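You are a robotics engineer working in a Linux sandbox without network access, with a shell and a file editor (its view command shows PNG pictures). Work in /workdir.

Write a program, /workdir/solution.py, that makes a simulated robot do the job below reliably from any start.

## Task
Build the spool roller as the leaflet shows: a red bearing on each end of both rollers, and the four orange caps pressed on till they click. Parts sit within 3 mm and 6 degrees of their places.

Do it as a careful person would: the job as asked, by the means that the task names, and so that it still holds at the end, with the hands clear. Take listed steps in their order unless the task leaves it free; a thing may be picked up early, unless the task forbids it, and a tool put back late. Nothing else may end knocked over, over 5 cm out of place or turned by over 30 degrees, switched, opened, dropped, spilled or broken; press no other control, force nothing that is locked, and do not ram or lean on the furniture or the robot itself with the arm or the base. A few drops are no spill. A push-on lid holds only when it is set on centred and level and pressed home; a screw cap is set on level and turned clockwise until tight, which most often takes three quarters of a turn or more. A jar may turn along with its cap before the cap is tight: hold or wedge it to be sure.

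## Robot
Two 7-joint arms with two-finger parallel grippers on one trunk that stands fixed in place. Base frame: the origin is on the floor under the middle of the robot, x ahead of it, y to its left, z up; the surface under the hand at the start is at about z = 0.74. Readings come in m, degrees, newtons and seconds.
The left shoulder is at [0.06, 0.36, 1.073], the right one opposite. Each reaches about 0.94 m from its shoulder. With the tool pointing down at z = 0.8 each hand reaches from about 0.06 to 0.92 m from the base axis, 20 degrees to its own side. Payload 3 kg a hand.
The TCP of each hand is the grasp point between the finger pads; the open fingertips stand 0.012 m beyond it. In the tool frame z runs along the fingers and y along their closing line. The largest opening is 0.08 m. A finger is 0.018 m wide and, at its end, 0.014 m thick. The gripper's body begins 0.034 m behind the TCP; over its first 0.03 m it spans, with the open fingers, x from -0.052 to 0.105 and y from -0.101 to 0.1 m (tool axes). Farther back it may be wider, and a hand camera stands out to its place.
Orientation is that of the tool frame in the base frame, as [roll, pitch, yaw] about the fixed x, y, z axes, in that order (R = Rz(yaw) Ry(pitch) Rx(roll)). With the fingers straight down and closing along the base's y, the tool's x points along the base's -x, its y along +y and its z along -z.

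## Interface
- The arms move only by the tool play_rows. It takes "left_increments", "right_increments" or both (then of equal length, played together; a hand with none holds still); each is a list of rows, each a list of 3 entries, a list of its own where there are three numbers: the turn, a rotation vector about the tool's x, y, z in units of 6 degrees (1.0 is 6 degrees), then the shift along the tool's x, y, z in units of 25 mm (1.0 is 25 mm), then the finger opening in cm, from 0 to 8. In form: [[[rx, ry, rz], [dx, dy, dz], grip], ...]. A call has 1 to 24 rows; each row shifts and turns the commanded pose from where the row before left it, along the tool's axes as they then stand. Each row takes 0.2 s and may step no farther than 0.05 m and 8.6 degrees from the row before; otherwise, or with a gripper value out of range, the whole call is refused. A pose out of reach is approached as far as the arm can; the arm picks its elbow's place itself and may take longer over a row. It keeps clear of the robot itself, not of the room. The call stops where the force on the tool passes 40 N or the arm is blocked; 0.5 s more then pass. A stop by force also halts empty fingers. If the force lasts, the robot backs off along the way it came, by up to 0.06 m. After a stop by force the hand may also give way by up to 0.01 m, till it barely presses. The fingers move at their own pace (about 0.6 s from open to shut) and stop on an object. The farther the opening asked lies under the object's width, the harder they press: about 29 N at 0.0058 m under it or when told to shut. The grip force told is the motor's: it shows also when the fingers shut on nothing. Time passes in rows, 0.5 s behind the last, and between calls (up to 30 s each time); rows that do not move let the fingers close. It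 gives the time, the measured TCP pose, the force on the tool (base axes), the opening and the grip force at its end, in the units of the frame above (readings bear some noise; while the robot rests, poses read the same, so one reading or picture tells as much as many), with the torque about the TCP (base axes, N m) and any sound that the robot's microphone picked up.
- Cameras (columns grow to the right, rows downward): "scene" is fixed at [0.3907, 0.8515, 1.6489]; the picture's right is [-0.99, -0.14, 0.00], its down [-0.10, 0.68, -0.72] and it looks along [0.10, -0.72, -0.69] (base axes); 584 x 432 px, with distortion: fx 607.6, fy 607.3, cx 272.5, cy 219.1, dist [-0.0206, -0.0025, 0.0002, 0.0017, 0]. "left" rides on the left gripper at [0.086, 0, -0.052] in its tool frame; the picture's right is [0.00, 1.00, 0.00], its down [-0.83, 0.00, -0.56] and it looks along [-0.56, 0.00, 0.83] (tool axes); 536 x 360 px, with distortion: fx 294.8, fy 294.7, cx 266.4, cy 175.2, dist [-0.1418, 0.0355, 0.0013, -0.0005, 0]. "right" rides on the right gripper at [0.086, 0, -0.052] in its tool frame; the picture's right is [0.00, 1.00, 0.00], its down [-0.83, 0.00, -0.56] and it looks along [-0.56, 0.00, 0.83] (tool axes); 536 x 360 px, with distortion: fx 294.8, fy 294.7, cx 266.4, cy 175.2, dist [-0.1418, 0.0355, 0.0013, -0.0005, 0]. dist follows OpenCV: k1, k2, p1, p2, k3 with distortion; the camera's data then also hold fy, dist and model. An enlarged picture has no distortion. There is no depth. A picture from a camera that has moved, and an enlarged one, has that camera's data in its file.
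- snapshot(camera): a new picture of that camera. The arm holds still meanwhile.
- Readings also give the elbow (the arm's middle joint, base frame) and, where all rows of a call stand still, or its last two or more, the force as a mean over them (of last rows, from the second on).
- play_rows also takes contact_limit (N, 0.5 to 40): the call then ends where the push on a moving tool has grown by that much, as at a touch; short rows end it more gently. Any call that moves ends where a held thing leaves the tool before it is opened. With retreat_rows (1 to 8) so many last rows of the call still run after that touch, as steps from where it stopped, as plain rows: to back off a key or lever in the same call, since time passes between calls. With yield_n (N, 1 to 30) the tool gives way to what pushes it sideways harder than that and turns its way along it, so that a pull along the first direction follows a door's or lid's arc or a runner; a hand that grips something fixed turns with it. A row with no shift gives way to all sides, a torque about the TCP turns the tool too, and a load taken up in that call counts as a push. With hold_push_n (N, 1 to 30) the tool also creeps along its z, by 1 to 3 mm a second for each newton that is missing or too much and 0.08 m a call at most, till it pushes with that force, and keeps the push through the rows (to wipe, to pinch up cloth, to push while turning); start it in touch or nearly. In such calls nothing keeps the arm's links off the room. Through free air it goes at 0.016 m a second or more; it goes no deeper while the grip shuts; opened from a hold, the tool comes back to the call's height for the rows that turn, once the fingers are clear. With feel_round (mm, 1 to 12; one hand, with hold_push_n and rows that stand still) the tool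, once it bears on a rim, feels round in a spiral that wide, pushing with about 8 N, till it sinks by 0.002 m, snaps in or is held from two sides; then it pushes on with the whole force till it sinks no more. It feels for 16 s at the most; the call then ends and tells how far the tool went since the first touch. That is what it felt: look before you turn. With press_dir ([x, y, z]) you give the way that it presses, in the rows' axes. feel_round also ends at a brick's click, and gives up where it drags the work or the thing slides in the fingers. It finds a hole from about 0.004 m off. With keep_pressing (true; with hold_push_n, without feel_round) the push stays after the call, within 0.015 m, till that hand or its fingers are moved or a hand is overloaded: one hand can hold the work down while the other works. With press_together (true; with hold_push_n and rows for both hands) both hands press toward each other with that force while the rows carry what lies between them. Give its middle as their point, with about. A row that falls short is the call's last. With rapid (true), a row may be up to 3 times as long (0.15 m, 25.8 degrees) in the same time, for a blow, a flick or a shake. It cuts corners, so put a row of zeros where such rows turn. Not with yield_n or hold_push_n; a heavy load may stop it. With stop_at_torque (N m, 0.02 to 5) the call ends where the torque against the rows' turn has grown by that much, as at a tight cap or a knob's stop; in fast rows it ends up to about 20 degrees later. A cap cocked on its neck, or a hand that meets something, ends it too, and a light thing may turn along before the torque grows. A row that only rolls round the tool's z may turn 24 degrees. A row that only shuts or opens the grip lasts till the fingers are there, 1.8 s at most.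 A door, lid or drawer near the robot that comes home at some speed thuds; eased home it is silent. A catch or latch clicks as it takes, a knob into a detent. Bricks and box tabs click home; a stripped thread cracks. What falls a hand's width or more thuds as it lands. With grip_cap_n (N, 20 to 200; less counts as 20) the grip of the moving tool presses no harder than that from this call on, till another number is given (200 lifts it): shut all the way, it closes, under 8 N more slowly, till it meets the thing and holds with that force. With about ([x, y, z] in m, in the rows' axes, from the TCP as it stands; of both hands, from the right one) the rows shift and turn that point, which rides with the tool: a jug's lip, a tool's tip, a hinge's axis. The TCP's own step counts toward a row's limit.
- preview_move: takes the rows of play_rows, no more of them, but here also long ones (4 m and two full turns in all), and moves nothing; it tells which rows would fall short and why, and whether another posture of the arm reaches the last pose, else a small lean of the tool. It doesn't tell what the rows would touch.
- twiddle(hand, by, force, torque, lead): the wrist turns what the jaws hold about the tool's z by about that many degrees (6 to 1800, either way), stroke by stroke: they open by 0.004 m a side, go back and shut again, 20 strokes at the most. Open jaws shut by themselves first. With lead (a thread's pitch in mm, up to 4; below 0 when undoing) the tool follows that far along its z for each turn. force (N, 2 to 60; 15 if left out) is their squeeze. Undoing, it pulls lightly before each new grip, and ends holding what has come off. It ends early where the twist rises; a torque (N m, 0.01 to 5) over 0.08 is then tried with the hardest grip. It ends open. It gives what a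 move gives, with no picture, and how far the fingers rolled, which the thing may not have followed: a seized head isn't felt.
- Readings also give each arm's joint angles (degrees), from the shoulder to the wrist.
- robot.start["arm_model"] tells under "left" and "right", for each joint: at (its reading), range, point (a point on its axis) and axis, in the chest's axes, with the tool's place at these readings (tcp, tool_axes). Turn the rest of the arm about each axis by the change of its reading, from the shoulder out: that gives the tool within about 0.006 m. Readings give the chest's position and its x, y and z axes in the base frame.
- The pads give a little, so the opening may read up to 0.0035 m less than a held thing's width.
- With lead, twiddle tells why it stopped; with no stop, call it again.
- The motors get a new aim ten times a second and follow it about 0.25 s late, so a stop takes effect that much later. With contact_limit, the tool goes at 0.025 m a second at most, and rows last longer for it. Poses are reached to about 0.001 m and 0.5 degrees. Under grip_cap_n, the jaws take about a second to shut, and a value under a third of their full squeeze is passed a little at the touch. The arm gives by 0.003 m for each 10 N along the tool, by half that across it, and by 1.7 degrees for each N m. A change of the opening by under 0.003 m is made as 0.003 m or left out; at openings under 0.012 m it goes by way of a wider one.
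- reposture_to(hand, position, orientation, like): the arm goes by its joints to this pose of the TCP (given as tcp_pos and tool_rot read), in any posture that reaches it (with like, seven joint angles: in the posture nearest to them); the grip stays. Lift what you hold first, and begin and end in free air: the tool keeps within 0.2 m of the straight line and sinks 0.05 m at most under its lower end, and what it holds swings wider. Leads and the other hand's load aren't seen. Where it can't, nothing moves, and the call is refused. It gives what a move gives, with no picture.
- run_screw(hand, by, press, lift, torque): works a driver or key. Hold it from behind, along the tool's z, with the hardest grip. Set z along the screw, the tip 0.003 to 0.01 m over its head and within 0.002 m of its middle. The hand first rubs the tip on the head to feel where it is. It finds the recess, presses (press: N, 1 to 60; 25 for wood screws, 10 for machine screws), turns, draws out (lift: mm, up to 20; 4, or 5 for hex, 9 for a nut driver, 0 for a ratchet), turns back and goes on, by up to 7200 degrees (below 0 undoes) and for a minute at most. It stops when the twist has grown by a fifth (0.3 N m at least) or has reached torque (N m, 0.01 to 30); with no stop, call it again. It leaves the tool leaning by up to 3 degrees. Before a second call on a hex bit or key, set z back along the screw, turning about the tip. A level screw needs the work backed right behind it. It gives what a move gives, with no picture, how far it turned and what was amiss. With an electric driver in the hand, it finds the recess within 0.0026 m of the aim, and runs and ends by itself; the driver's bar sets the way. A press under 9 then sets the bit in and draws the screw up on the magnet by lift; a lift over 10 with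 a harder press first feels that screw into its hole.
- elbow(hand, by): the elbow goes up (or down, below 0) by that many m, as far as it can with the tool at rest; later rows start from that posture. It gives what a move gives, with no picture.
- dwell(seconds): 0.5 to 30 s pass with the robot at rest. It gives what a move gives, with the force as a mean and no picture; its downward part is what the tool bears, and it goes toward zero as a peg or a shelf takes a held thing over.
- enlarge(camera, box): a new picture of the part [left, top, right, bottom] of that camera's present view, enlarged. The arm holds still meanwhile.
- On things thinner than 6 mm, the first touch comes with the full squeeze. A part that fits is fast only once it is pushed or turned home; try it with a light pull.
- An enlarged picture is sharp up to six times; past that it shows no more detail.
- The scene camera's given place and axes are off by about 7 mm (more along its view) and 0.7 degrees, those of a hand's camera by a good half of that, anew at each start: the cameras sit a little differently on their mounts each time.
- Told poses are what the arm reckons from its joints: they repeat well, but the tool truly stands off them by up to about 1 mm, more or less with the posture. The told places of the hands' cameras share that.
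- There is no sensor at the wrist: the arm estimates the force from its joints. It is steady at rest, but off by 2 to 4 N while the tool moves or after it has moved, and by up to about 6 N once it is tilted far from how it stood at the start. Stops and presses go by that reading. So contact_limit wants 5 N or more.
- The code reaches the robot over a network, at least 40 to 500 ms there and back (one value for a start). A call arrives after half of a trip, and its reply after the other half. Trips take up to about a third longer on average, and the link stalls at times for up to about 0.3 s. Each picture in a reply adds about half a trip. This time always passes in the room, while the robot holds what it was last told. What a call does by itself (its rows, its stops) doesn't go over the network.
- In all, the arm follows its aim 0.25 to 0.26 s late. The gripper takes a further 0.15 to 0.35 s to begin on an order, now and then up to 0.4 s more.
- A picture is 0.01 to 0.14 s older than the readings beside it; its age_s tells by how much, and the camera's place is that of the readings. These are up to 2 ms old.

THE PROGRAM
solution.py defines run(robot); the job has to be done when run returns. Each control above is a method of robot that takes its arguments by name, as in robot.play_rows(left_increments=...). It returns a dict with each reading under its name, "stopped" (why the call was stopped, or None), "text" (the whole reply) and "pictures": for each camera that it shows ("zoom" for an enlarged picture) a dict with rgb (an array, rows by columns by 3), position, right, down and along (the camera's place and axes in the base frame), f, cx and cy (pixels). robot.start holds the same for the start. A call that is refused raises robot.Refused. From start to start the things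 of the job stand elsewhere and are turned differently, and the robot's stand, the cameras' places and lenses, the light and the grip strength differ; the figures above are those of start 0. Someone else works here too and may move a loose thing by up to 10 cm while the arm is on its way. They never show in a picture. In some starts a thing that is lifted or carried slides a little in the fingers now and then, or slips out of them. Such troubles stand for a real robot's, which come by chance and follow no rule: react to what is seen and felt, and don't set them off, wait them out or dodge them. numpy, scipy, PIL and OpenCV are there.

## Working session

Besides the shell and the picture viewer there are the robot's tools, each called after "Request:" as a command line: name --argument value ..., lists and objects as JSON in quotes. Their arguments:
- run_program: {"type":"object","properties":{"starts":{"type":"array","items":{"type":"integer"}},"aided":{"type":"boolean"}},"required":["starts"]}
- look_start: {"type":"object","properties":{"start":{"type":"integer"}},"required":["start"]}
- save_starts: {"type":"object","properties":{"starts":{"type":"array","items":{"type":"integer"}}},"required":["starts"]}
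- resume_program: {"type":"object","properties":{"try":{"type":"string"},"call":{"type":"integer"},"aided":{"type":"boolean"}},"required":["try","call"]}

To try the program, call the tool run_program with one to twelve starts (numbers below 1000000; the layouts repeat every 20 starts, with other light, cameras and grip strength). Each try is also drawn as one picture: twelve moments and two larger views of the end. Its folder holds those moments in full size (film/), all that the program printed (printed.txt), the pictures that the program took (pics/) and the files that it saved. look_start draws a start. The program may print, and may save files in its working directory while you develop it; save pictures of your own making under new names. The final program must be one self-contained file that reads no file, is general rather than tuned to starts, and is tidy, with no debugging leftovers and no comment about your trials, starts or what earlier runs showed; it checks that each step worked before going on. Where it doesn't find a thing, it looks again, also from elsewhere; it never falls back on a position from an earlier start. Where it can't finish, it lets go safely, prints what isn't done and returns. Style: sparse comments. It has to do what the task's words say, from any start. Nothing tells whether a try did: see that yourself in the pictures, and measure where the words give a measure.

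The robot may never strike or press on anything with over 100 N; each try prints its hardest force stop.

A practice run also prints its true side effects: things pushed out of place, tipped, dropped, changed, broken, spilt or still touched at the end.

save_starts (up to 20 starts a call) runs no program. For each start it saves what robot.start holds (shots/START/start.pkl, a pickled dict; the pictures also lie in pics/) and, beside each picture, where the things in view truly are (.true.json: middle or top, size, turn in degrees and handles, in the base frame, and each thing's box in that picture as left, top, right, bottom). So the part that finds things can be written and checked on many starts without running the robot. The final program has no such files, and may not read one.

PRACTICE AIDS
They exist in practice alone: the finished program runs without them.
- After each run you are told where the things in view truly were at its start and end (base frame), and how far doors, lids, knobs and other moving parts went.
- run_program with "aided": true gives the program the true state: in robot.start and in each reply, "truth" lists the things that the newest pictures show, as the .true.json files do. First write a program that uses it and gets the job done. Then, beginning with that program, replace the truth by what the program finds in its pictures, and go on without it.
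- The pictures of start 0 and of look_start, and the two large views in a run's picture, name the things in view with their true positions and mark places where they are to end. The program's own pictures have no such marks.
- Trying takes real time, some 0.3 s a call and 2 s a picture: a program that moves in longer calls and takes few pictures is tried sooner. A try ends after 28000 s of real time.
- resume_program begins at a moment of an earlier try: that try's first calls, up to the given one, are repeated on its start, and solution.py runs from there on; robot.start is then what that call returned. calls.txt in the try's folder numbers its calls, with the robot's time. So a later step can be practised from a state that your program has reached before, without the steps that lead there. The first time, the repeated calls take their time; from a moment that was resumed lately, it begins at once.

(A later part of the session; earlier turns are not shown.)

View /workdir/pics/m.png

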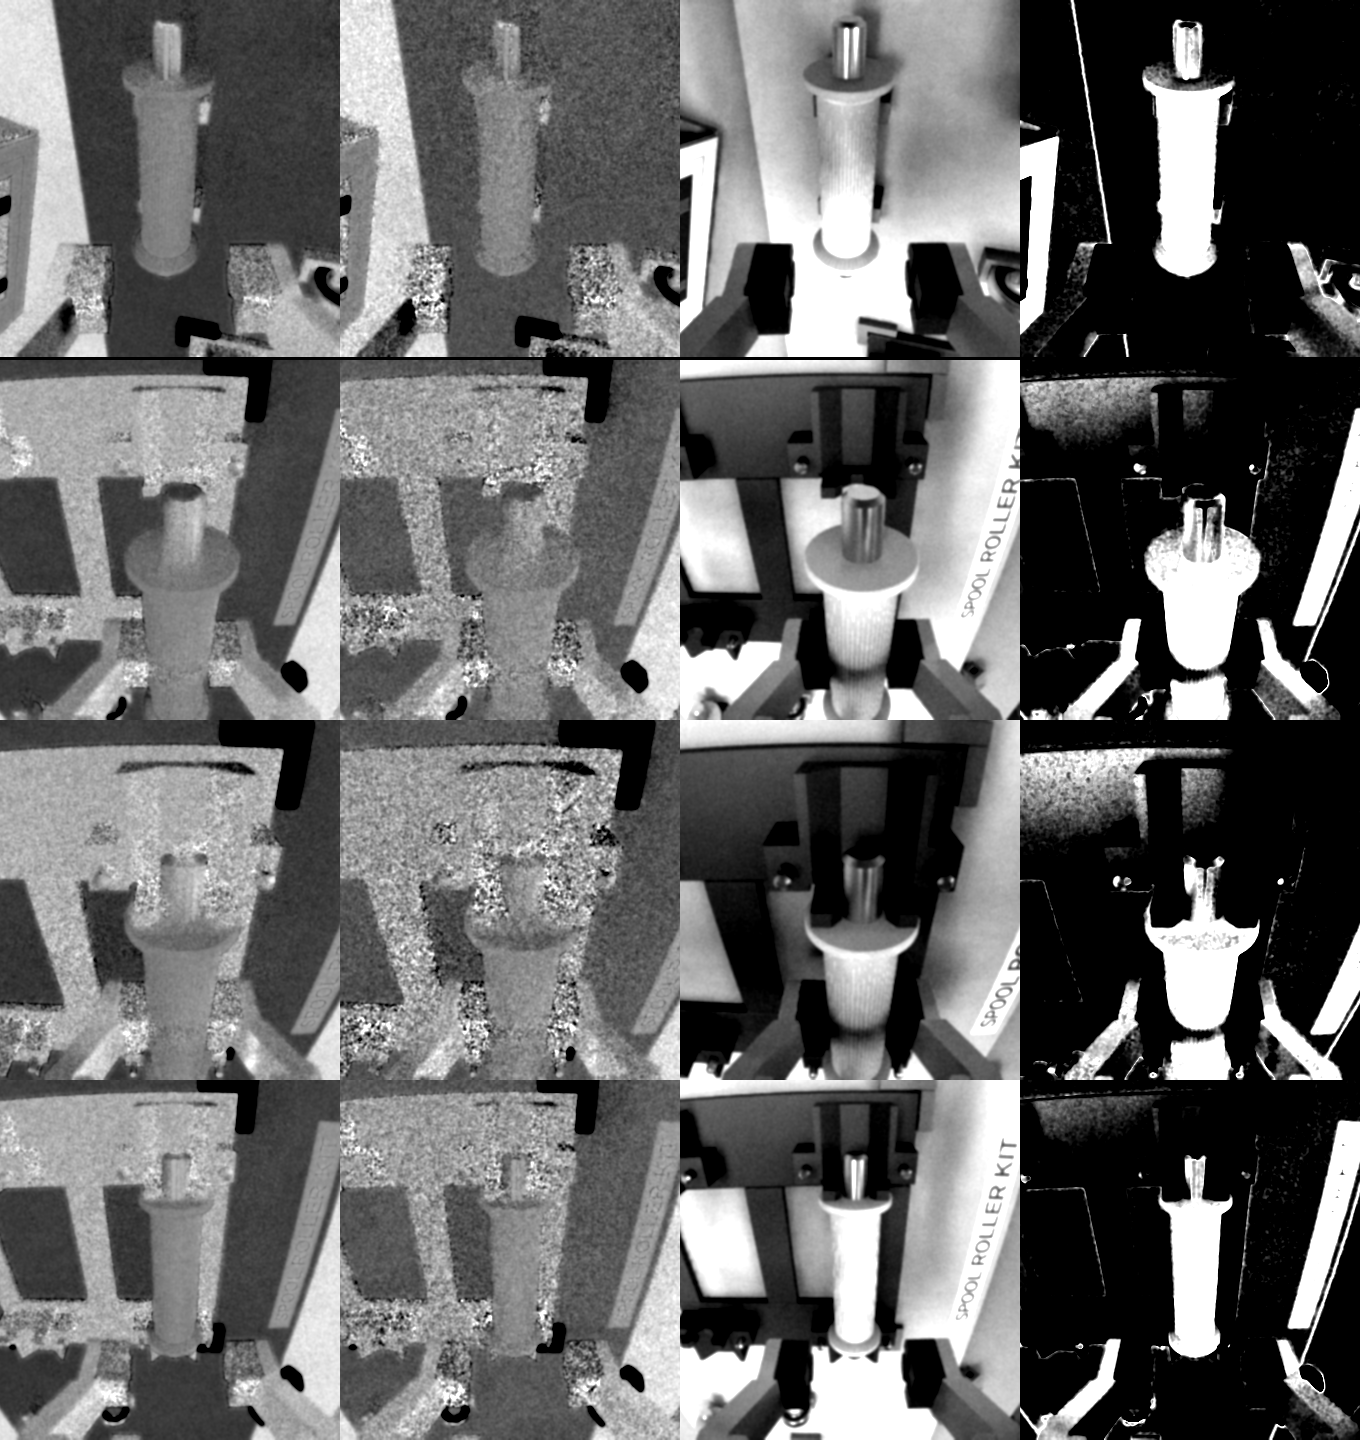

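```bash
cd /workdir && ls && wc -l src/*.py && cat src/a_core.py
```

```text
dev
pics
runs
shots
solution.py
src
start0
  289 src/a_core.py
  222 src/b_models.py
  227 src/c_arm.py
  507 src/d_job.py
 1245 total
"""Builds the spool roller: two rollers, four bearings, four caps. Lengths are in mm, angles in degrees."""
import itertools

import cv2
import numpy as np
from scipy.ndimage import gaussian_filter1d, map_coordinates
from scipy.optimize import least_squares
from scipy.spatial.transform import Rotation


# ---------------------------------------------------------------- geometry

def pose(rotation=np.eye(3), place=(0, 0, 0)):
    T = np.eye(4)
    T[:3, :3], T[:3, 3] = rotation, place
    return T


def shift(x=0, y=0, z=0):
    return pose(place=(x, y, z))


def turn(axis, angle):
    return pose(Rotation.from_euler(axis, angle, degrees=True).as_matrix())


def nudge(d):
    return pose(Rotation.from_rotvec(d[3:6], degrees=True).as_matrix(), d[:3])


def inv(T):
    return pose(T[:3, :3].T, -T[:3, :3].T @ T[:3, 3])


def apply(T, points):
    return np.asarray(points, float) @ T[:3, :3].T + T[:3, 3]


def between(A, B):
    """Shift and rotation vector that lead from A to B, in A's axes."""
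    D = inv(A) @ B
    return np.r_[D[:3, 3], Rotation.from_matrix(D[:3, :3]).as_rotvec(degrees=True)]


def unit(v):
    return np.asarray(v, float) / np.linalg.norm(v)


def distance(A, B):
    return np.linalg.norm(A[:3, 3] - B[:3, 3])


def block(x, y, z):
    return np.array(list(itertools.product(x, y, z)), float)


def ring(radius, y, angles=np.arange(0, 360, 10)):
    a = np.radians(angles)
    return np.stack([radius * np.cos(a), np.full(len(a), y), radius * np.sin(a)], 1)


def prism(outline, y):
    return np.array([(x, v, z) for x, z in outline for v in y], float)


# ---------------------------------------------------------------- the kit
# Kit axes: origin under the frame's middle on the board, y along the rollers, z up.
# Part axes: as in the finished assembly, with the origin on the roller's axis.

SIDES = (1, -1)
CORNERS = list(itertools.product(SIDES, SIDES))
AXLE_X, AXLE_Z, SEAT_Y = 42, 27.5, 49.4
BOARD_X, BOARD_Y, TABLE_Z = 125, 320, -12
TABLE_HEIGHT = 740

PLATE = ([block((-68, 68), (36 * s, 76 * s), (0, 5.3)) for s in SIDES]
         + [block((52 * s, 68 * s), (-36, 36), (0, 5.3)) for s in SIDES] + [block((-9, 9), (-36, 36), (0, 5.3))])
SADDLES = ([block((17 * a, 68 * a), (41 * b, 59 * b), (0, 35)) for a, b in CORNERS]
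           + [block((26 * a, 59 * a), (41 * b, 75 * b), (0, 23)) for a, b in CORNERS])
STOPS = ([block((51 * a, 75 * a), (76 * b, 83 * b), (0, 6.5)) for a, b in CORNERS]
         + [block((68 * a, 75 * a), (59 * b, 83 * b), (0, 6.5)) for a, b in CORNERS])
RESTS = ([block((-11.5, 21.5), (s * y - 8.5, s * y + 8.5), (0, 7.5)) for s in SIDES for y in (150, 230)]
         + [block((64, 96), (s * y - 5, s * y + 5), (0, 15)) for s in SIDES for y in (183, 227)])
LABEL = block((-124, -100), (-60, 60), (0, 1))

CAP_FOOT, CAP_TOP = -6, 18.8
CAP = ([block((13.35 * s, 24 * s), (-6.3, 6.3), (CAP_FOOT, CAP_TOP)) for s in SIDES]
       + [prism([(13.35 * s, 5.4), (13.35 * s, CAP_TOP), (5.4 * s, CAP_TOP), (5.4 * s, 13.35)], (-6.3, 6.3)) for s in SIDES]
       + [block((-9.15, 9.15), (-6.3, 6.3), (8.4, CAP_TOP))])
ROLLER = ([np.r_[ring(10, -35), ring(10, 35)]]
          + [np.r_[ring(10, 35 * s), ring(14, 38 * s), ring(14, 40 * s)] for s in SIDES])
SHAFTS = [np.r_[ring(5, 40 * s), ring(5, 56 * s)] for s in SIDES]
BEARING = [np.r_[ring(13, -4), ring(13, 4)]]
SEALS = {s: [np.r_[ring(11.4, 3.8 * s, np.arange(a, a + 31, 10)), ring(7.75, 3.8 * s, (a, a + 30))]
             for a in range(0, 360, 30)] for s in SIDES}

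# ---------------------------------------------------------------- the gripper, in tool axes

DOWN = turn('y', 180)
CAMERA = pose(np.array([[0, 1, 0], [-0.8273, 0, -0.5617], [-0.5617, 0, 0.8273]]).T, (86, 0, -52))


def finger_blocks(opening):
    h = opening / 2
    return [block(x, (s * h, s * (h + thick)), z) for s in SIDES
            for x, thick, z in (((-9.5, 9.5), 14.5, (-8, 12)), ((-11, 11), 27, (-36, -8)))]


def gripper_blocks(opening):
    return finger_blocks(opening) + [block((-32, 32), (-102, 102), (-110, -34)), block((-55, -30), (-16, 16), (-95, -60)),
                                     block((30, 107), (-18, 18), (-75, -36))]


# ---------------------------------------------------------------- pictures

class View:
    """An undistorted picture from a hand's camera. Points and poses are in the kit's axes."""

    def __init__(self, arm, rgb, f, centre):
        self.arm, self.reading, self.width = arm, arm.reading, arm.width
        self.rgb, self.f, self.centre = rgb.astype(np.float32), f, np.array(centre)
        self.size = np.array(rgb.shape[1::-1])
        self.images = {}

    @property
    def tool(self):
        return inv(self.arm.kit) @ self.reading

    @property
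    def camera(self):
        return self.tool @ CAMERA @ self.arm.mount

    @property
    def fingers(self):
        return moved(self.tool, finger_blocks(self.width + 1))

    def project(self, points, camera=None):
        p = apply(inv(self.camera if camera is None else camera), points)
        return p[..., :2] / np.maximum(p[..., 2:], 1) * self.f + self.centre

    def scale(self, point):
        """Pixels to a millimetre at this point."""
        return self.f / max(apply(inv(self.camera), point)[2], 1)

    def shows(self, points, margin=0):
        pixels = self.project(points)
        return ((pixels > margin) & (pixels < self.size - margin)).all(-1)

    def on_plane(self, pixel, height):
        camera = self.camera
        ray = camera[:3, :3] @ np.r_[(pixel - self.centre) / self.f, 1]
        return camera[:3, 3] + ray * (height - camera[2, 3]) / min(ray[2], -1e-3)

    def image(self, model):
        if model not in self.images:
            colours = cv2.GaussianBlur(self.rgb, (0, 0), 0.6) * self.arm.gains
            self.images[model] = model.image(*colours.transpose(2, 0, 1)).astype(np.float32)
        return self.images[model]

    def draw(self, solids):
        camera = self.camera
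        return draw([self.project(s, camera) for s in solids], self.size)


def moved(T, solids):
    return [apply(T, s) for s in solids]


def draw(corner_sets, size):
    mask = np.zeros((size[1], size[0]), np.uint8)
    for corners in corner_sets:
        hull = cv2.convexHull(np.clip(corners, -5000, 5000).astype(np.float32))
        cv2.fillConvexPoly(mask, np.round(hull * 16).astype(np.int32), 1, cv2.LINE_8, 4)
    return mask


def contour(view, solids, hidden, gap=4):
    """Points on the visible outline of convex solids, with their outward normals in the picture."""
    points, normals = [np.zeros((0, 3))], [np.zeros((0, 2))]
    for solid in solids:
        flat = view.project(solid)
        hull = cv2.convexHull(flat.astype(np.float32), returnPoints=False)[:, 0]
        edge = flat[np.roll(hull, -1)] - flat[hull]
        length = np.linalg.norm(edge, axis=1) + 1e-9
        ends = np.cumsum(length)
        along = np.arange(gap / 2, ends[-1], gap)
        i = np.searchsorted(ends, along)
        t = (1 - (ends[i] - along) / length[i])[:, None]
        points.append(solid[hull[i]] * (1 - t) + solid[np.roll(hull, -1)[i]] * t)
        normals.append(edge[i, ::-1] * (1, -1) / length[i, None])
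    points, normals = np.concatenate(points), np.concatenate(normals)
    pixels = view.project(points)
    own, cover = view.draw(solids), view.draw(hidden)
    keep = ((pixels > 6) & (pixels < view.size - 7)).all(1)
    for mask, step in ((own, 2), (own, 3.5), (cover, -3), (cover, 3)):
        u, v = np.clip(np.round(pixels + step * normals), 0, view.size - 1).astype(int).T
        keep &= mask[v, u] == 0
    return points[keep], normals[keep]


def find_edges(image, pixels, normals, reach, least):
    """Where the image falls off most steeply along each normal; with several channels, where it changes most."""
    steps = np.arange(-reach - 3, reach + 3.01, 0.5)
    across = normals[:, ::-1] * (1, -1)
    q = (pixels[:, None, None] + steps[:, None, None] * normals[:, None, None]
         + np.arange(-1.5, 2)[:, None] * across[:, None, None])
    slopes = [gaussian_filter1d(map_coordinates(c, [q[..., 1], q[..., 0]], order=1, mode='nearest').mean(2), 2, axis=1, order=1)
              for c in np.atleast_3d(image).transpose(2, 0, 1)]
    slope = 2 * (-slopes[0] if len(slopes) == 1 else np.linalg.norm(slopes, axis=0))
    i = (slope * (1 - 0.4 * (steps / (reach + 3)) ** 2))[:, 6:-6].argmax(1) + 6
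    a, b, c = (slope[np.arange(len(i)), i + k] for k in (-1, 0, 1))
    offset = steps[i] + 0.5 * np.clip(0.5 * (a - c) / np.minimum(a - 2 * b + c, -1e-9), -1, 1)
    return pixels + offset[:, None] * normals, b > least


class Edges:
    """Points of a thing at T, each paired with the edge that a view shows near it."""

    def __init__(self, view, model, T, points, normals, reach):
        scale = view.scale(T[:3, 3])
        found, good = find_edges(view.image(model), view.project(points), normals, max(2, round(reach * scale)), model.edge)
        self.view, self.tried, self.noise = view, len(points), max(1, 0.25 * scale)
        self.points, self.found, self.normals = apply(inv(T), points[good]), found[good], normals[good]
        self.camera, self.unmounted = view.camera, view.tool @ CAMERA

    def misses(self, T, mount=None):
        pixels = self.view.project(apply(T, self.points), self.camera if mount is None else self.unmounted @ mount)
        return ((pixels - self.found) * self.normals).sum(1) / self.noise


def outline_edges(model, T, views, reach, hidden=()):
    edges = []
    for view in views:
        if view.shows(T[:3, 3], -100):
            points, normals = contour(view, moved(T, model.solids(view, T)), [*moved(T, model.covers), *view.fingers, *hidden])
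            if len(points):
                edges.append(Edges(view, model, T, points, normals, reach))
    return edges


def solve(misses, x, spread, tolerance):
    """Robust least squares. Neighbouring edge points err together, so that all of them count as about twenty."""
    for _ in range(3):
        now = misses(x)
        weight = np.sqrt(min(1, 20 / len(now)) / (1 + (now / max(0.7, tolerance)) ** 2)) / 0.4
        x = least_squares(lambda x: np.r_[weight * misses(x), x / spread], x, method='lm', max_nfev=8 * len(x)).x
    return x


def fit(model, T, views, reaches, spread, hidden=(), axes=np.eye(4)):
    """Refines T, which may be off by spread along and about the axes. Gives the pose and the share of its outline seen."""
    pivot = pose(axes[:3, :3], apply(T, model.middle))
    local = inv(pivot) @ T
    x, share = np.zeros(7), 0
    for reach in reaches:
        edges = outline_edges(model, pivot @ nudge(x) @ local, views, reach, hidden)
        if sum(len(e.points) for e in edges) < 10:
            return T, 0

        def misses(x):
            P = pivot @ nudge(x) @ local
            return np.concatenate([e.misses(P) + x[6] / e.noise for e in edges])

        x = solve(misses, x, np.r_[spread, 0.5], reach)
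        share = (abs(misses(x)) < 1.3).sum() / sum(e.tried for e in edges)
    return pivot @ nudge(x) @ local, share


def calibrate(arm, views):
    """Fits the camera's place on its mount and the kit's pose together, from the frame and the open fingertips."""
    x, share = np.r_[np.zeros(6), between(np.eye(4), arm.mount)], 0
    tips = np.array([(7.3, s * (arm.width / 2 + y), 11.2) for s in SIDES for y in np.arange(3, 9.1)])
    up = np.tile((0.0, -1.0), (len(tips), 1))
    for reach in (14, 9, 5, 3, 2, 1.5, 1.5):
        frame = outline_edges(Frame, nudge(x), views, reach)
        fingers = [Edges(v, Frame, v.tool, apply(v.tool, tips), up, reach) for v in views if reach <= 5]
        if sum(len(e.points) for e in frame) < 50:
            return 0

        def misses(x):
            kit, mount = nudge(x), nudge(x[6:])
            return np.concatenate([e.misses(kit, mount) for e in frame] + [e.misses(e.view.tool, mount) for e in fingers])

        x = solve(misses, x, np.array([30, 30, 0.1 if reach > 5 else 20, 0.01, 0.01, 10, 15, 15, 15, 1, 1, 1]), reach)
        arm.mount = nudge(x[6:])
        share = (abs(misses(x)) < 1.3).sum() / sum(e.tried for e in frame + fingers)
    arm.kit = arm.kit @ nudge(x)
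    return share
```

```bash
cd /workdir && cat src/b_models.py
```

```text
# ---------------------------------------------------------------- what things look like

BOARD_COLOUR = np.array([1, 0.93, 0.78])


def ramp(value, zero, one):
    return np.clip((value - zero) / (one - zero), 0, 1)


def warmth(r, g):
    return (r - g) / (r + g + 0.3)


def yellowness(r, g, b):
    return (g - b) / np.maximum(r - g, 0.01)


def on_board(points):
    return (abs(points[..., 0]) < BOARD_X) & (abs(points[..., 1]) < BOARD_Y)


def resting_turns(faces, leans, step):
    tilts = [np.eye(4)] + [turn(axis, s * lean) for lean in leans for axis in 'xy' for s in SIDES]
    return [turn('z', yaw) @ tilt @ face for face, span in faces for tilt in tilts for yaw in range(0, span, step)]


class Model:
    covers, middle, edge, doubt = [], (0, 0, 0), 0.08, 1

    @classmethod
    def solids(cls, view, T):
        return cls.shape


class Frame(Model):
    shape, covers, edge = PLATE, SADDLES + STOPS, 0.04

    @staticmethod
    def image(r, g, b):
        return -(r + g + b) / 3


class Cap(Model):
    name, shape, body, middle, size, least = 'cap', CAP, CAP, (0, 0, 6.4), 28, 0.6
    spread = (5, 5, 5, 15, 15, 15)
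    turns = resting_turns([(turn('x', 90), 360), (np.eye(4), 180), (turn('x', 180), 180), (turn('y', 90), 360)], [28], 15)

    @staticmethod
    def image(r, g, b):
        return ramp(warmth(r, g), 0.04, 0.25) * ramp(yellowness(r, g, b), 0.15, 0.35)


class Bearing(Model):
    name, body, size, least, doubt = 'bearing', BEARING, 14, 0.4, 0.4
    spread = (2, 2, 0.3, 1, 1, 8)
    turns = resting_turns([(np.eye(4), 180)], [], 15) + [turn('x', 90)]

    @staticmethod
    def solids(view, T):
        """The red seal that faces the camera, without the part that a cradle may hide."""
        facing = unit((inv(T) @ view.camera)[:3, 3])[1]
        seal = SEALS[1 if facing > 0 else -1] if abs(facing) > 0.22 else []
        return [s for s in seal if T[2, 3] > 18 or T[2, :3] @ s.mean(0) > -4]

    @staticmethod
    def image(r, g, b):
        warm, yellow = warmth(r, g), yellowness(r, g, b)
        orange = cv2.erode(((warm > 0.17) & (yellow > 0.4)).astype(np.uint8), np.ones((3, 3)))
        return ramp(warm, 0.03, 0.18) * ramp(yellow, 0.5, 0.3) * (1 - cv2.dilate(orange, np.ones((7, 7))))


class Roller(Model):
    name, shape, covers, body, size, least = 'roller', ROLLER, SHAFTS, ROLLER + SHAFTS, 45, 0.5
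    spread = (5, 5, 2, 2, 2, 8)
    turns = resting_turns([(np.eye(4), 180)], [], 6)

    @staticmethod
    def image(r, g, b):
        blue = cv2.GaussianBlur(b / (r + 0.01), (0, 0), 0.8)
        return ramp(blue, 0.795, 0.845) * ramp(blue, 0.99, 0.93) * ramp(g, 0.45, 0.7)


class Part:
    def __init__(self, model, place):
        self.model, self.place, self.misses = model, place, 0

    @property
    def body(self):
        return moved(self.place, self.model.body)

    @property
    def middle(self):
        return apply(self.place, self.model.middle)


def spun(T, up):
    """The same round part, turned about its axis so that its z is nearest to up."""
    axis = T[:3, 1]
    x = np.cross(axis, up)
    if np.linalg.norm(x) < 0.1:
        return T
    return pose(np.stack([unit(x), axis, np.cross(unit(x), axis)], 1), T[:3, 3])


def settled(model, T):
    """A cap that nearly lies on a face does lie on it."""
    if model is not Cap:
        return spun(T, (0, 0, 1))
    k = abs(T[2, :3]).argmax()
    normal = T[:3, k] * np.sign(T[2, k])
    middle = apply(T, model.middle)
    level = shift(*middle) @ nudge(np.r_[0, 0, 0, np.degrees(np.cross(normal, (0, 0, 1)))]) @ shift(*-middle) @ T
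    gap = apply(level, np.concatenate(CAP))[:, 2].min() - (0 if on_board(middle) else TABLE_Z)
    return shift(z=-gap) @ level if normal[2] > 0.996 and abs(gap) < 2 else T


# ---------------------------------------------------------------- finding things

def board_gains(view):
    """Gains that give the bare board its usual colour in this camera."""
    grid = block(np.arange(-90, 91, 10), np.r_[-300:-99:10, 100:301:10], [0])
    u, v = view.project(grid[view.shows(grid, 2)]).astype(int).T
    return (BOARD_COLOUR / np.median(view.rgb[v, u], axis=0)).astype(np.float32)


def spot_frame(view):
    """How well the frame's outline matches in a view of the table from above, and its rough pose."""
    top = TABLE_HEIGHT - TABLE_Z
    origin, cell = np.array([150, -500]), 2
    grid = block(origin[0] + cell * np.arange(400), origin[1] + cell * np.arange(500), [top + 5])
    u, v = view.project(grid).reshape(400, 500, 2).astype(np.float32).transpose(2, 0, 1)
    grey = view.rgb.mean(2)
    plan = cv2.remap(np.minimum(grey, np.percentile(grey, 70)), u, v, cv2.INTER_LINEAR, borderValue=float(np.median(grey)))
    best = (0, None)
    for yaw in range(-44, 45, 4):
        dark = draw([apply(turn('z', yaw), s)[:, 1::-1] / cell + 50 for s in PLATE], (101, 101))
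        _, score, _, (j, i) = cv2.minMaxLoc(cv2.matchTemplate(plan, 1 - dark.astype(np.float32), cv2.TM_CCOEFF_NORMED))
        if score > best[0]:
            best = (score, shift(*(origin + cell * np.array([i + 50, j + 50])), top) @ turn('z', yaw))
    return best


def evidence(model, view, ignored=()):
    """Above 0 where the view shows the model's colour, below 0 where it does not, 0 where it cannot tell."""
    image = np.clip(4 * view.image(model) - 2, -model.doubt, 1)
    image[cv2.dilate(view.draw([*view.fingers, *ignored]), np.ones((5, 5))) > 0] = 0
    return image


def agreement(model, T, views, images):
    """The evidence inside the model's outline, less what spills around it, as a share of the outline's area."""
    score, area = 0, 0
    for view, image in zip(views, images):
        if view.shows(T[:3, 3]):
            scale = view.scale(T[:3, 3])
            inside = view.draw(moved(T, model.solids(view, T)))
            near, far = (cv2.dilate(inside, np.ones((2 * int(mm * scale + 0.5) + 1,) * 2)) for mm in (1, 3.5))
            score += (image[inside > 0].sum() - 0.5 * np.maximum(image[far > near], 0).sum()) / scale ** 2
            area += np.count_nonzero(image[inside > 0]) / scale ** 2
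    return score / max(area, 0.2 * model.size ** 2)


def guesses(model, near, views, images):
    """Resting poses around a point that best explain the evidence in all views at once."""
    span = np.linspace(-1, 1, 33) * (model.size + 6)
    levels = np.array([TABLE_Z, 0, 5, 10, 15, 21, 27])
    floors = block(near[0] + span, near[1] + span, levels)
    cluttered = (abs(floors[:, 0]) < 100) & (abs(floors[:, 1]) < 100)
    floors = floors[cluttered | (floors[:, 2] <= 5)]
    windows = []
    for view, image in zip(views, images):
        if view.shows(near):
            shrink = 30 / (view.scale(near) * (model.size + 6))
            matrix = np.c_[np.eye(2) * shrink, 90 - shrink * view.project(near)]
            windows.append((view, view.camera, matrix, cv2.warpAffine(image, matrix, (181, 181))))
    found = []
    for rotation in model.turns:
        corners = apply(rotation, np.concatenate(model.body))
        bottom = corners[:, 2].min()
        places = floors - (0, 0, bottom)
        T, total = shift(*near) @ rotation, np.zeros(len(places))
        for view, camera, matrix, window in windows:
            outline = [(view.project(s, camera) - view.project(near, camera)) * matrix[0, 0] + 40
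                       for s in moved(T, model.solids(view, T))]
            match = cv2.matchTemplate(window, draw(outline, (81, 81)).astype(np.float32), cv2.TM_CCORR)
            u, v = (view.project(places, camera) * matrix[0, 0] + matrix[:, 2] - 40).T
            total += map_coordinates(match, [v, u], order=1)
        total *= np.where(floors[:, 2] > 0, 0.92 - 0.002 * floors[:, 2], 1)
        total[(floors[:, 2] < 0) & on_board(places + corners[corners[:, 2] < bottom + 3].mean(0))] = -1
        found.append((total.max(), shift(*places[total.argmax()]) @ rotation))
    return [T for _, T in sorted(found, key=lambda f: -f[0])[:5]]


def search(model, views, ignored, wanted):
    """All things of one kind that the views show at places which `wanted` accepts."""
    images = [evidence(model, v, ignored) for v in views]
    found = []
    for view, image in zip(views, images):
        patches = (image > 0).astype(np.uint8)
        if model is not Bearing:
            patches = cv2.morphologyEx(patches, cv2.MORPH_OPEN, np.ones((7, 7)))
        for _ in range(40):
            count, labels, stats, centres = cv2.connectedComponentsWithStats(patches)
            if count < 2:
                break
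            i = 1 + stats[1:, cv2.CC_STAT_AREA].argmax()
            patch, near = labels == i, view.on_plane(centres[i], 10)
            area = stats[i, cv2.CC_STAT_AREA] / view.scale(near) ** 2
            if wanted(near) and 0.15 < area / model.size ** 2 < 4:
                fitted = [fit(model, T, views, (4, 2, 1), model.spread, ignored)[0] for T in guesses(model, near, views, images)]
                score, T = max(((agreement(model, T, views, images), T) for T in fitted), key=lambda f: f[0])
                log('   ?', model.name, near, round(area), round(score, 2), T[:3, 3])  # DBG
                part = Part(model, settled(model, T))
                if score > model.least and all(np.linalg.norm(part.middle - p.middle) > 7 for p in found):
                    found.append(part)
                    for v, im in zip(views, images):
                        im[cv2.dilate(v.draw(part.body), np.ones((5, 5))) > 0] = 0
                    if (image[patch] == 0).any():
                        patch = image <= 0
            patches[patch] = 0
    return found
```

```bash
cd /workdir && cat src/c_arm.py
```

```text
# ---------------------------------------------------------------- free space

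def surface(corners, gap):
    low, high = corners.min(0), corners.max(0)
    grid = block(*(np.linspace(a, b, int((b - a) / gap) + 2) for a, b in zip(low, high)))
    return grid[(np.isclose(grid, low) | np.isclose(grid, high)).any(1)]


FINGER_POINTS = np.concatenate([surface(b, 2.5) for b in finger_blocks(0)[:2]])
BODY_POINTS = np.concatenate([surface(b, 9) for b in gripper_blocks(0)[4:]])


def gripper_points(opening):
    finger = FINGER_POINTS + (0, opening / 2, 0)
    return np.concatenate([finger, finger * (1, -1, 1), BODY_POINTS])


def grippers_apart(A, opening_a, B, opening_b):
    points = apply(inv(A) @ B, gripper_points(opening_b))
    return min(np.maximum(b.min(0) - points, points - b.max(0)).max(1).min() for b in gripper_blocks(opening_a))


class Terrain:
    """The height of everything on the table, on a grid of millimetres."""
    ORIGIN, SIZE = np.array([-450, -800]), np.array([900, 1600])

    def __init__(self, solids):
        leaflet = np.clip((np.arange(self.SIZE[0]) + self.ORIGIN[0] - 143) / 0.48, 0, 270) + TABLE_Z
        self.height = np.repeat(leaflet[:, None], self.SIZE[1], 1).astype(np.float32)
        board = block((-BOARD_X, BOARD_X), (-BOARD_Y, BOARD_Y), (0,))
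        clutter = [block((100, 300), (352 * s, 560 * s), (60,)) for s in SIDES]
        for solid in [board, *clutter, *PLATE, *SADDLES, *STOPS, *RESTS, *solids]:
            cells = solid[:, :2] - self.ORIGIN
            low, high = np.clip([cells.min(0) - 1, cells.max(0) + 2], 0, self.SIZE).astype(int)
            if (high > low).all():
                patch = self.height[low[0]:high[0], low[1]:high[1]]
                inside = draw([(cells - low)[:, ::-1]], (high - low)[::-1]) > 0
                patch[inside] = np.maximum(patch[inside], solid[:, 2].max())
        self.grown = {}

    def under(self, points, margin):
        if margin not in self.grown:
            self.grown[margin] = cv2.dilate(self.height, cv2.getStructuringElement(cv2.MORPH_ELLIPSE, (2 * margin + 1,) * 2))
        i, j = np.clip(np.round(points[:, :2] - self.ORIGIN), 0, self.SIZE - 1).astype(int).T
        return self.grown[margin][i, j]

    def clearance(self, points, margin):
        """How far the points are above whatever lies within the margin of them."""
        return (points[:, 2] - self.under(points, margin)).min()


# ---------------------------------------------------------------- the arms

class Trouble(Exception):
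    pass


def raised(T, height):
    return shift(z=height) @ T


def viewpoint(target, reach, heading, pitch):
    """The tool's pose from which its camera looks at the target."""
    return shift(*target) @ turn('z', heading) @ turn('y', pitch) @ DOWN @ pose(place=-CAMERA[:3, 3] - reach * CAMERA[:3, 2])


class Arm:
    def __init__(self, robot, name, side):
        self.robot, self.name, self.side = robot, name, side
        self.lens = robot.start['pictures'][name]
        self.kit, self.mount, self.gains = np.eye(4), np.eye(4), np.full(3, 1 / 150, np.float32)
        self.opening, self.load, self.held_width = 80, None, 0
        self.read(robot.start)
        self.aim = self.reading

    def read(self, reply):
        rotation = Rotation.from_euler('xyz', reply[self.name + '_tool_rot'], degrees=True).as_matrix()
        self.reading = pose(rotation, 1000 * np.array(reply[self.name + '_tcp_pos']))
        self.width = 1000 * reply[self.name + '_grip_width']
        self.force = np.array(reply[self.name + '_ft_force'])
        self.heard = str(reply.get('heard') or '')
        if self.heard or reply.get('stopped'): log(self.name, 'heard', self.heard, 'stop', str(reply.get('stopped'))[:150], 'f', self.force, 't', reply['time'])  # DBG

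    @property
    def tool(self):
        return inv(self.kit) @ self.reading

    @property
    def points(self):
        load = [np.concatenate(self.load.body)] if self.load else []
        return np.concatenate([gripper_points(max(self.opening, self.width)), *load])

    def twist(self, T):
        """The tool's turn about the vertical, counted from the middle of the wrist's range, and its lean."""
        R = turn('z', 75 * self.side) @ T @ inv(DOWN)
        _, _, z, w = Rotation.from_matrix(R[:3, :3]).as_quat(canonical=True)
        angle = np.degrees(2 * np.arctan2(z, w))
        return angle, between(turn('z', angle), R)[3:]

    def route(self, goal, terrain, start=None):
        """Up as far as needed, across without passing the wrist's limit, and down."""
        start = inv(self.kit) @ self.aim if start is None else start
        a, b = (np.r_[T[:3, 3], np.hstack(self.twist(T))] for T in (start, goal))
        count = int(max(np.linalg.norm(b[:3] - a[:3]) / 40, np.linalg.norm(b[3:] - a[3:]) / 7.5)) + 1
        path = [shift(*v[:3]) @ turn('z', v[3] - 75 * self.side) @ nudge(np.r_[0, 0, 0, v[4:]]) @ DOWN
                for v in np.linspace(a, b, count + 1)]
        if terrain is None:
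            return path[1:]
        clouds = [apply(T, self.points) for T in path]
        level = 10 + max(T[2, 3] + (np.maximum(terrain.under(c, 20), 26) - c[:, 2]).max() for T, c in zip(path, clouds))
        return [raised(T, max(0, level - T[2, 3])) for T in path] + [goal]

    def rows(self, path, stride, swing=8):
        rows, here = [], self.aim
        for goal in path:
            d = between(here, self.kit @ goal)
            if abs(d).max() < 0.05:
                continue
            count = int(max(np.linalg.norm(d[:3]) / stride, np.linalg.norm(d[3:]) / swing)) + 1
            for i in range(count):
                step = Rotation.from_rotvec(-d[3:] * i / count, degrees=True).apply(d[:3]) / count
                rows.append([(d[3:] / count / 6).tolist(), (step / 25).tolist(), self.opening / 10])
            here = self.kit @ goal
        return rows

    def reaches(self, path):
        thinned = path[:-3][::len(path) // 16 + 1] + path[-3:]
        rows = self.rows(thinned, 1000, 170)
        if not rows:
            return True
        try:
            text = self.robot.preview_move(**{self.name + '_increments': rows})['text']
        except self.robot.Refused:
            return False
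        if 'fall short' in text: log('   preview', text[:200])  # DBG
        return 'fall short' not in text

    def play(self, rows, **limits):
        reply = self.robot.play_rows(**{self.name + '_increments': rows}, **limits)
        self.read(reply)
        if reply['stopped']:
            self.aim = self.reading
        if self.load and self.width < self.held_width - 5:
            name, self.load = self.load.model.name, None
            raise Trouble(f'a {name} slipped out of the {self.name} hand')
        return bool(reply['stopped'])

    def follow(self, path, stride=45, **limits):
        """Moves along the path and tells whether something stopped the tool."""
        rows = self.rows(path, stride)
        for i in range(0, len(rows), 24):
            done = rows[i:i + 24]
            for spin, step, _ in done:
                self.aim = self.aim @ nudge(np.r_[25 * np.array(step), 6 * np.array(spin)])
            if self.play(done, **limits):
                return True
        return False

    def go(self, *path, trust=0.3):
        """A move through free air. The aim is known only by dead reckoning, so it is drawn toward the reading."""
        for _ in range(3):
            if self.follow(path):
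                raise Trouble(f'the {self.name} arm was stopped on its way')
            error = between(self.aim, self.reading)
            if np.linalg.norm(error[:3]) < 3 and np.linalg.norm(error[3:]) < 2:
                self.aim = self.aim @ nudge(trust * error)
                return
            log(self.name, 'go error', error)  # DBG
            self.aim, path = self.reading, path[-1:]
        raise Trouble(f'the {self.name} arm cannot reach its goal')

    def travel(self, goal, terrain):
        self.go(*self.route(goal, terrain))

    def touch(self, goal, force, stride=10):
        """Moves until the push has grown by force. Gives how far the tool stayed short of the goal."""
        way = unit(goal[:3, 3] - self.tool[:3, 3])
        self.follow([goal], stride, contact_limit=force)
        return (goal[:3, 3] - self.tool[:3, 3]) @ way

    def home_in(self, goal):
        """Comes down to the goal in stages, each of which takes out the error of the one before."""
        for height in (8, 4, 0):
            self.go(raised(goal, height), trust=1)

    def jaws(self, opening):
        self.opening = opening
        if opening > 0:
            self.load = None
        self.play([[[0, 0, 0], [0, 0, 0], opening / 10]])

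    def grip(self, model, place, width):
        self.jaws(0)
        log(self.name, 'grip', model.name, 'w', self.width, 'for', width)  # DBG
        if not -4 < self.width - width < 1.5:
            self.jaws(min(80, width + 12))
            raise Trouble(f'the {self.name} hand missed a {model.name}')
        self.load, self.held_width = Part(model, inv(self.tool) @ place), self.width

    def picture(self, box):
        zoom = self.robot.enlarge(camera=self.name, box=[int(round(b)) for b in box])
        note_truth(zoom)  # DBG
        zoom = zoom['pictures']['zoom']
        return View(self, zoom['rgb'], zoom['f'], (zoom['cx'], zoom['cy']))

    def look(self, point=None, span=0):
        """A picture of everything in view, or one that is about span wide around the point."""
        size = np.array(self.lens['rgb'].shape[1::-1])
        if point is None:
            return self.picture([0, 0, *size])
        p = apply(inv(self.tool @ CAMERA @ self.mount), point)
        flat = p[:2] / p[2]
        centre = flat * (1 - 0.12 * min(1, flat @ flat)) * self.lens['f'] + (self.lens['cx'], self.lens['cy'])
        half = size / 2 * np.clip(span * self.lens['f'] / p[2] / size[0], 0.2, 1)
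        centre = np.clip(centre, half, size - half)
        return self.picture([*(centre - half), *(centre + half)])

    def look_sharp(self):
        """Everything in view at twice the resolution, pieced together from four pictures."""
        size = np.array(self.lens['rgb'].shape[1::-1])
        f, whole = 1.8 * self.lens['f'], np.zeros((2 * size[1], 2 * size[0], 3), np.float32)
        for corner in itertools.product((0, 0.46), repeat=2):
            tile = self.picture([*(size * corner), *(size * corner + 0.54 * size)])
            matrix = np.c_[np.eye(2) * f / tile.f, size - tile.centre * f / tile.f]
            cv2.warpAffine(tile.rgb, matrix, tuple(2 * size), whole, borderMode=cv2.BORDER_TRANSPARENT)
        return View(self, whole, f, size)
```

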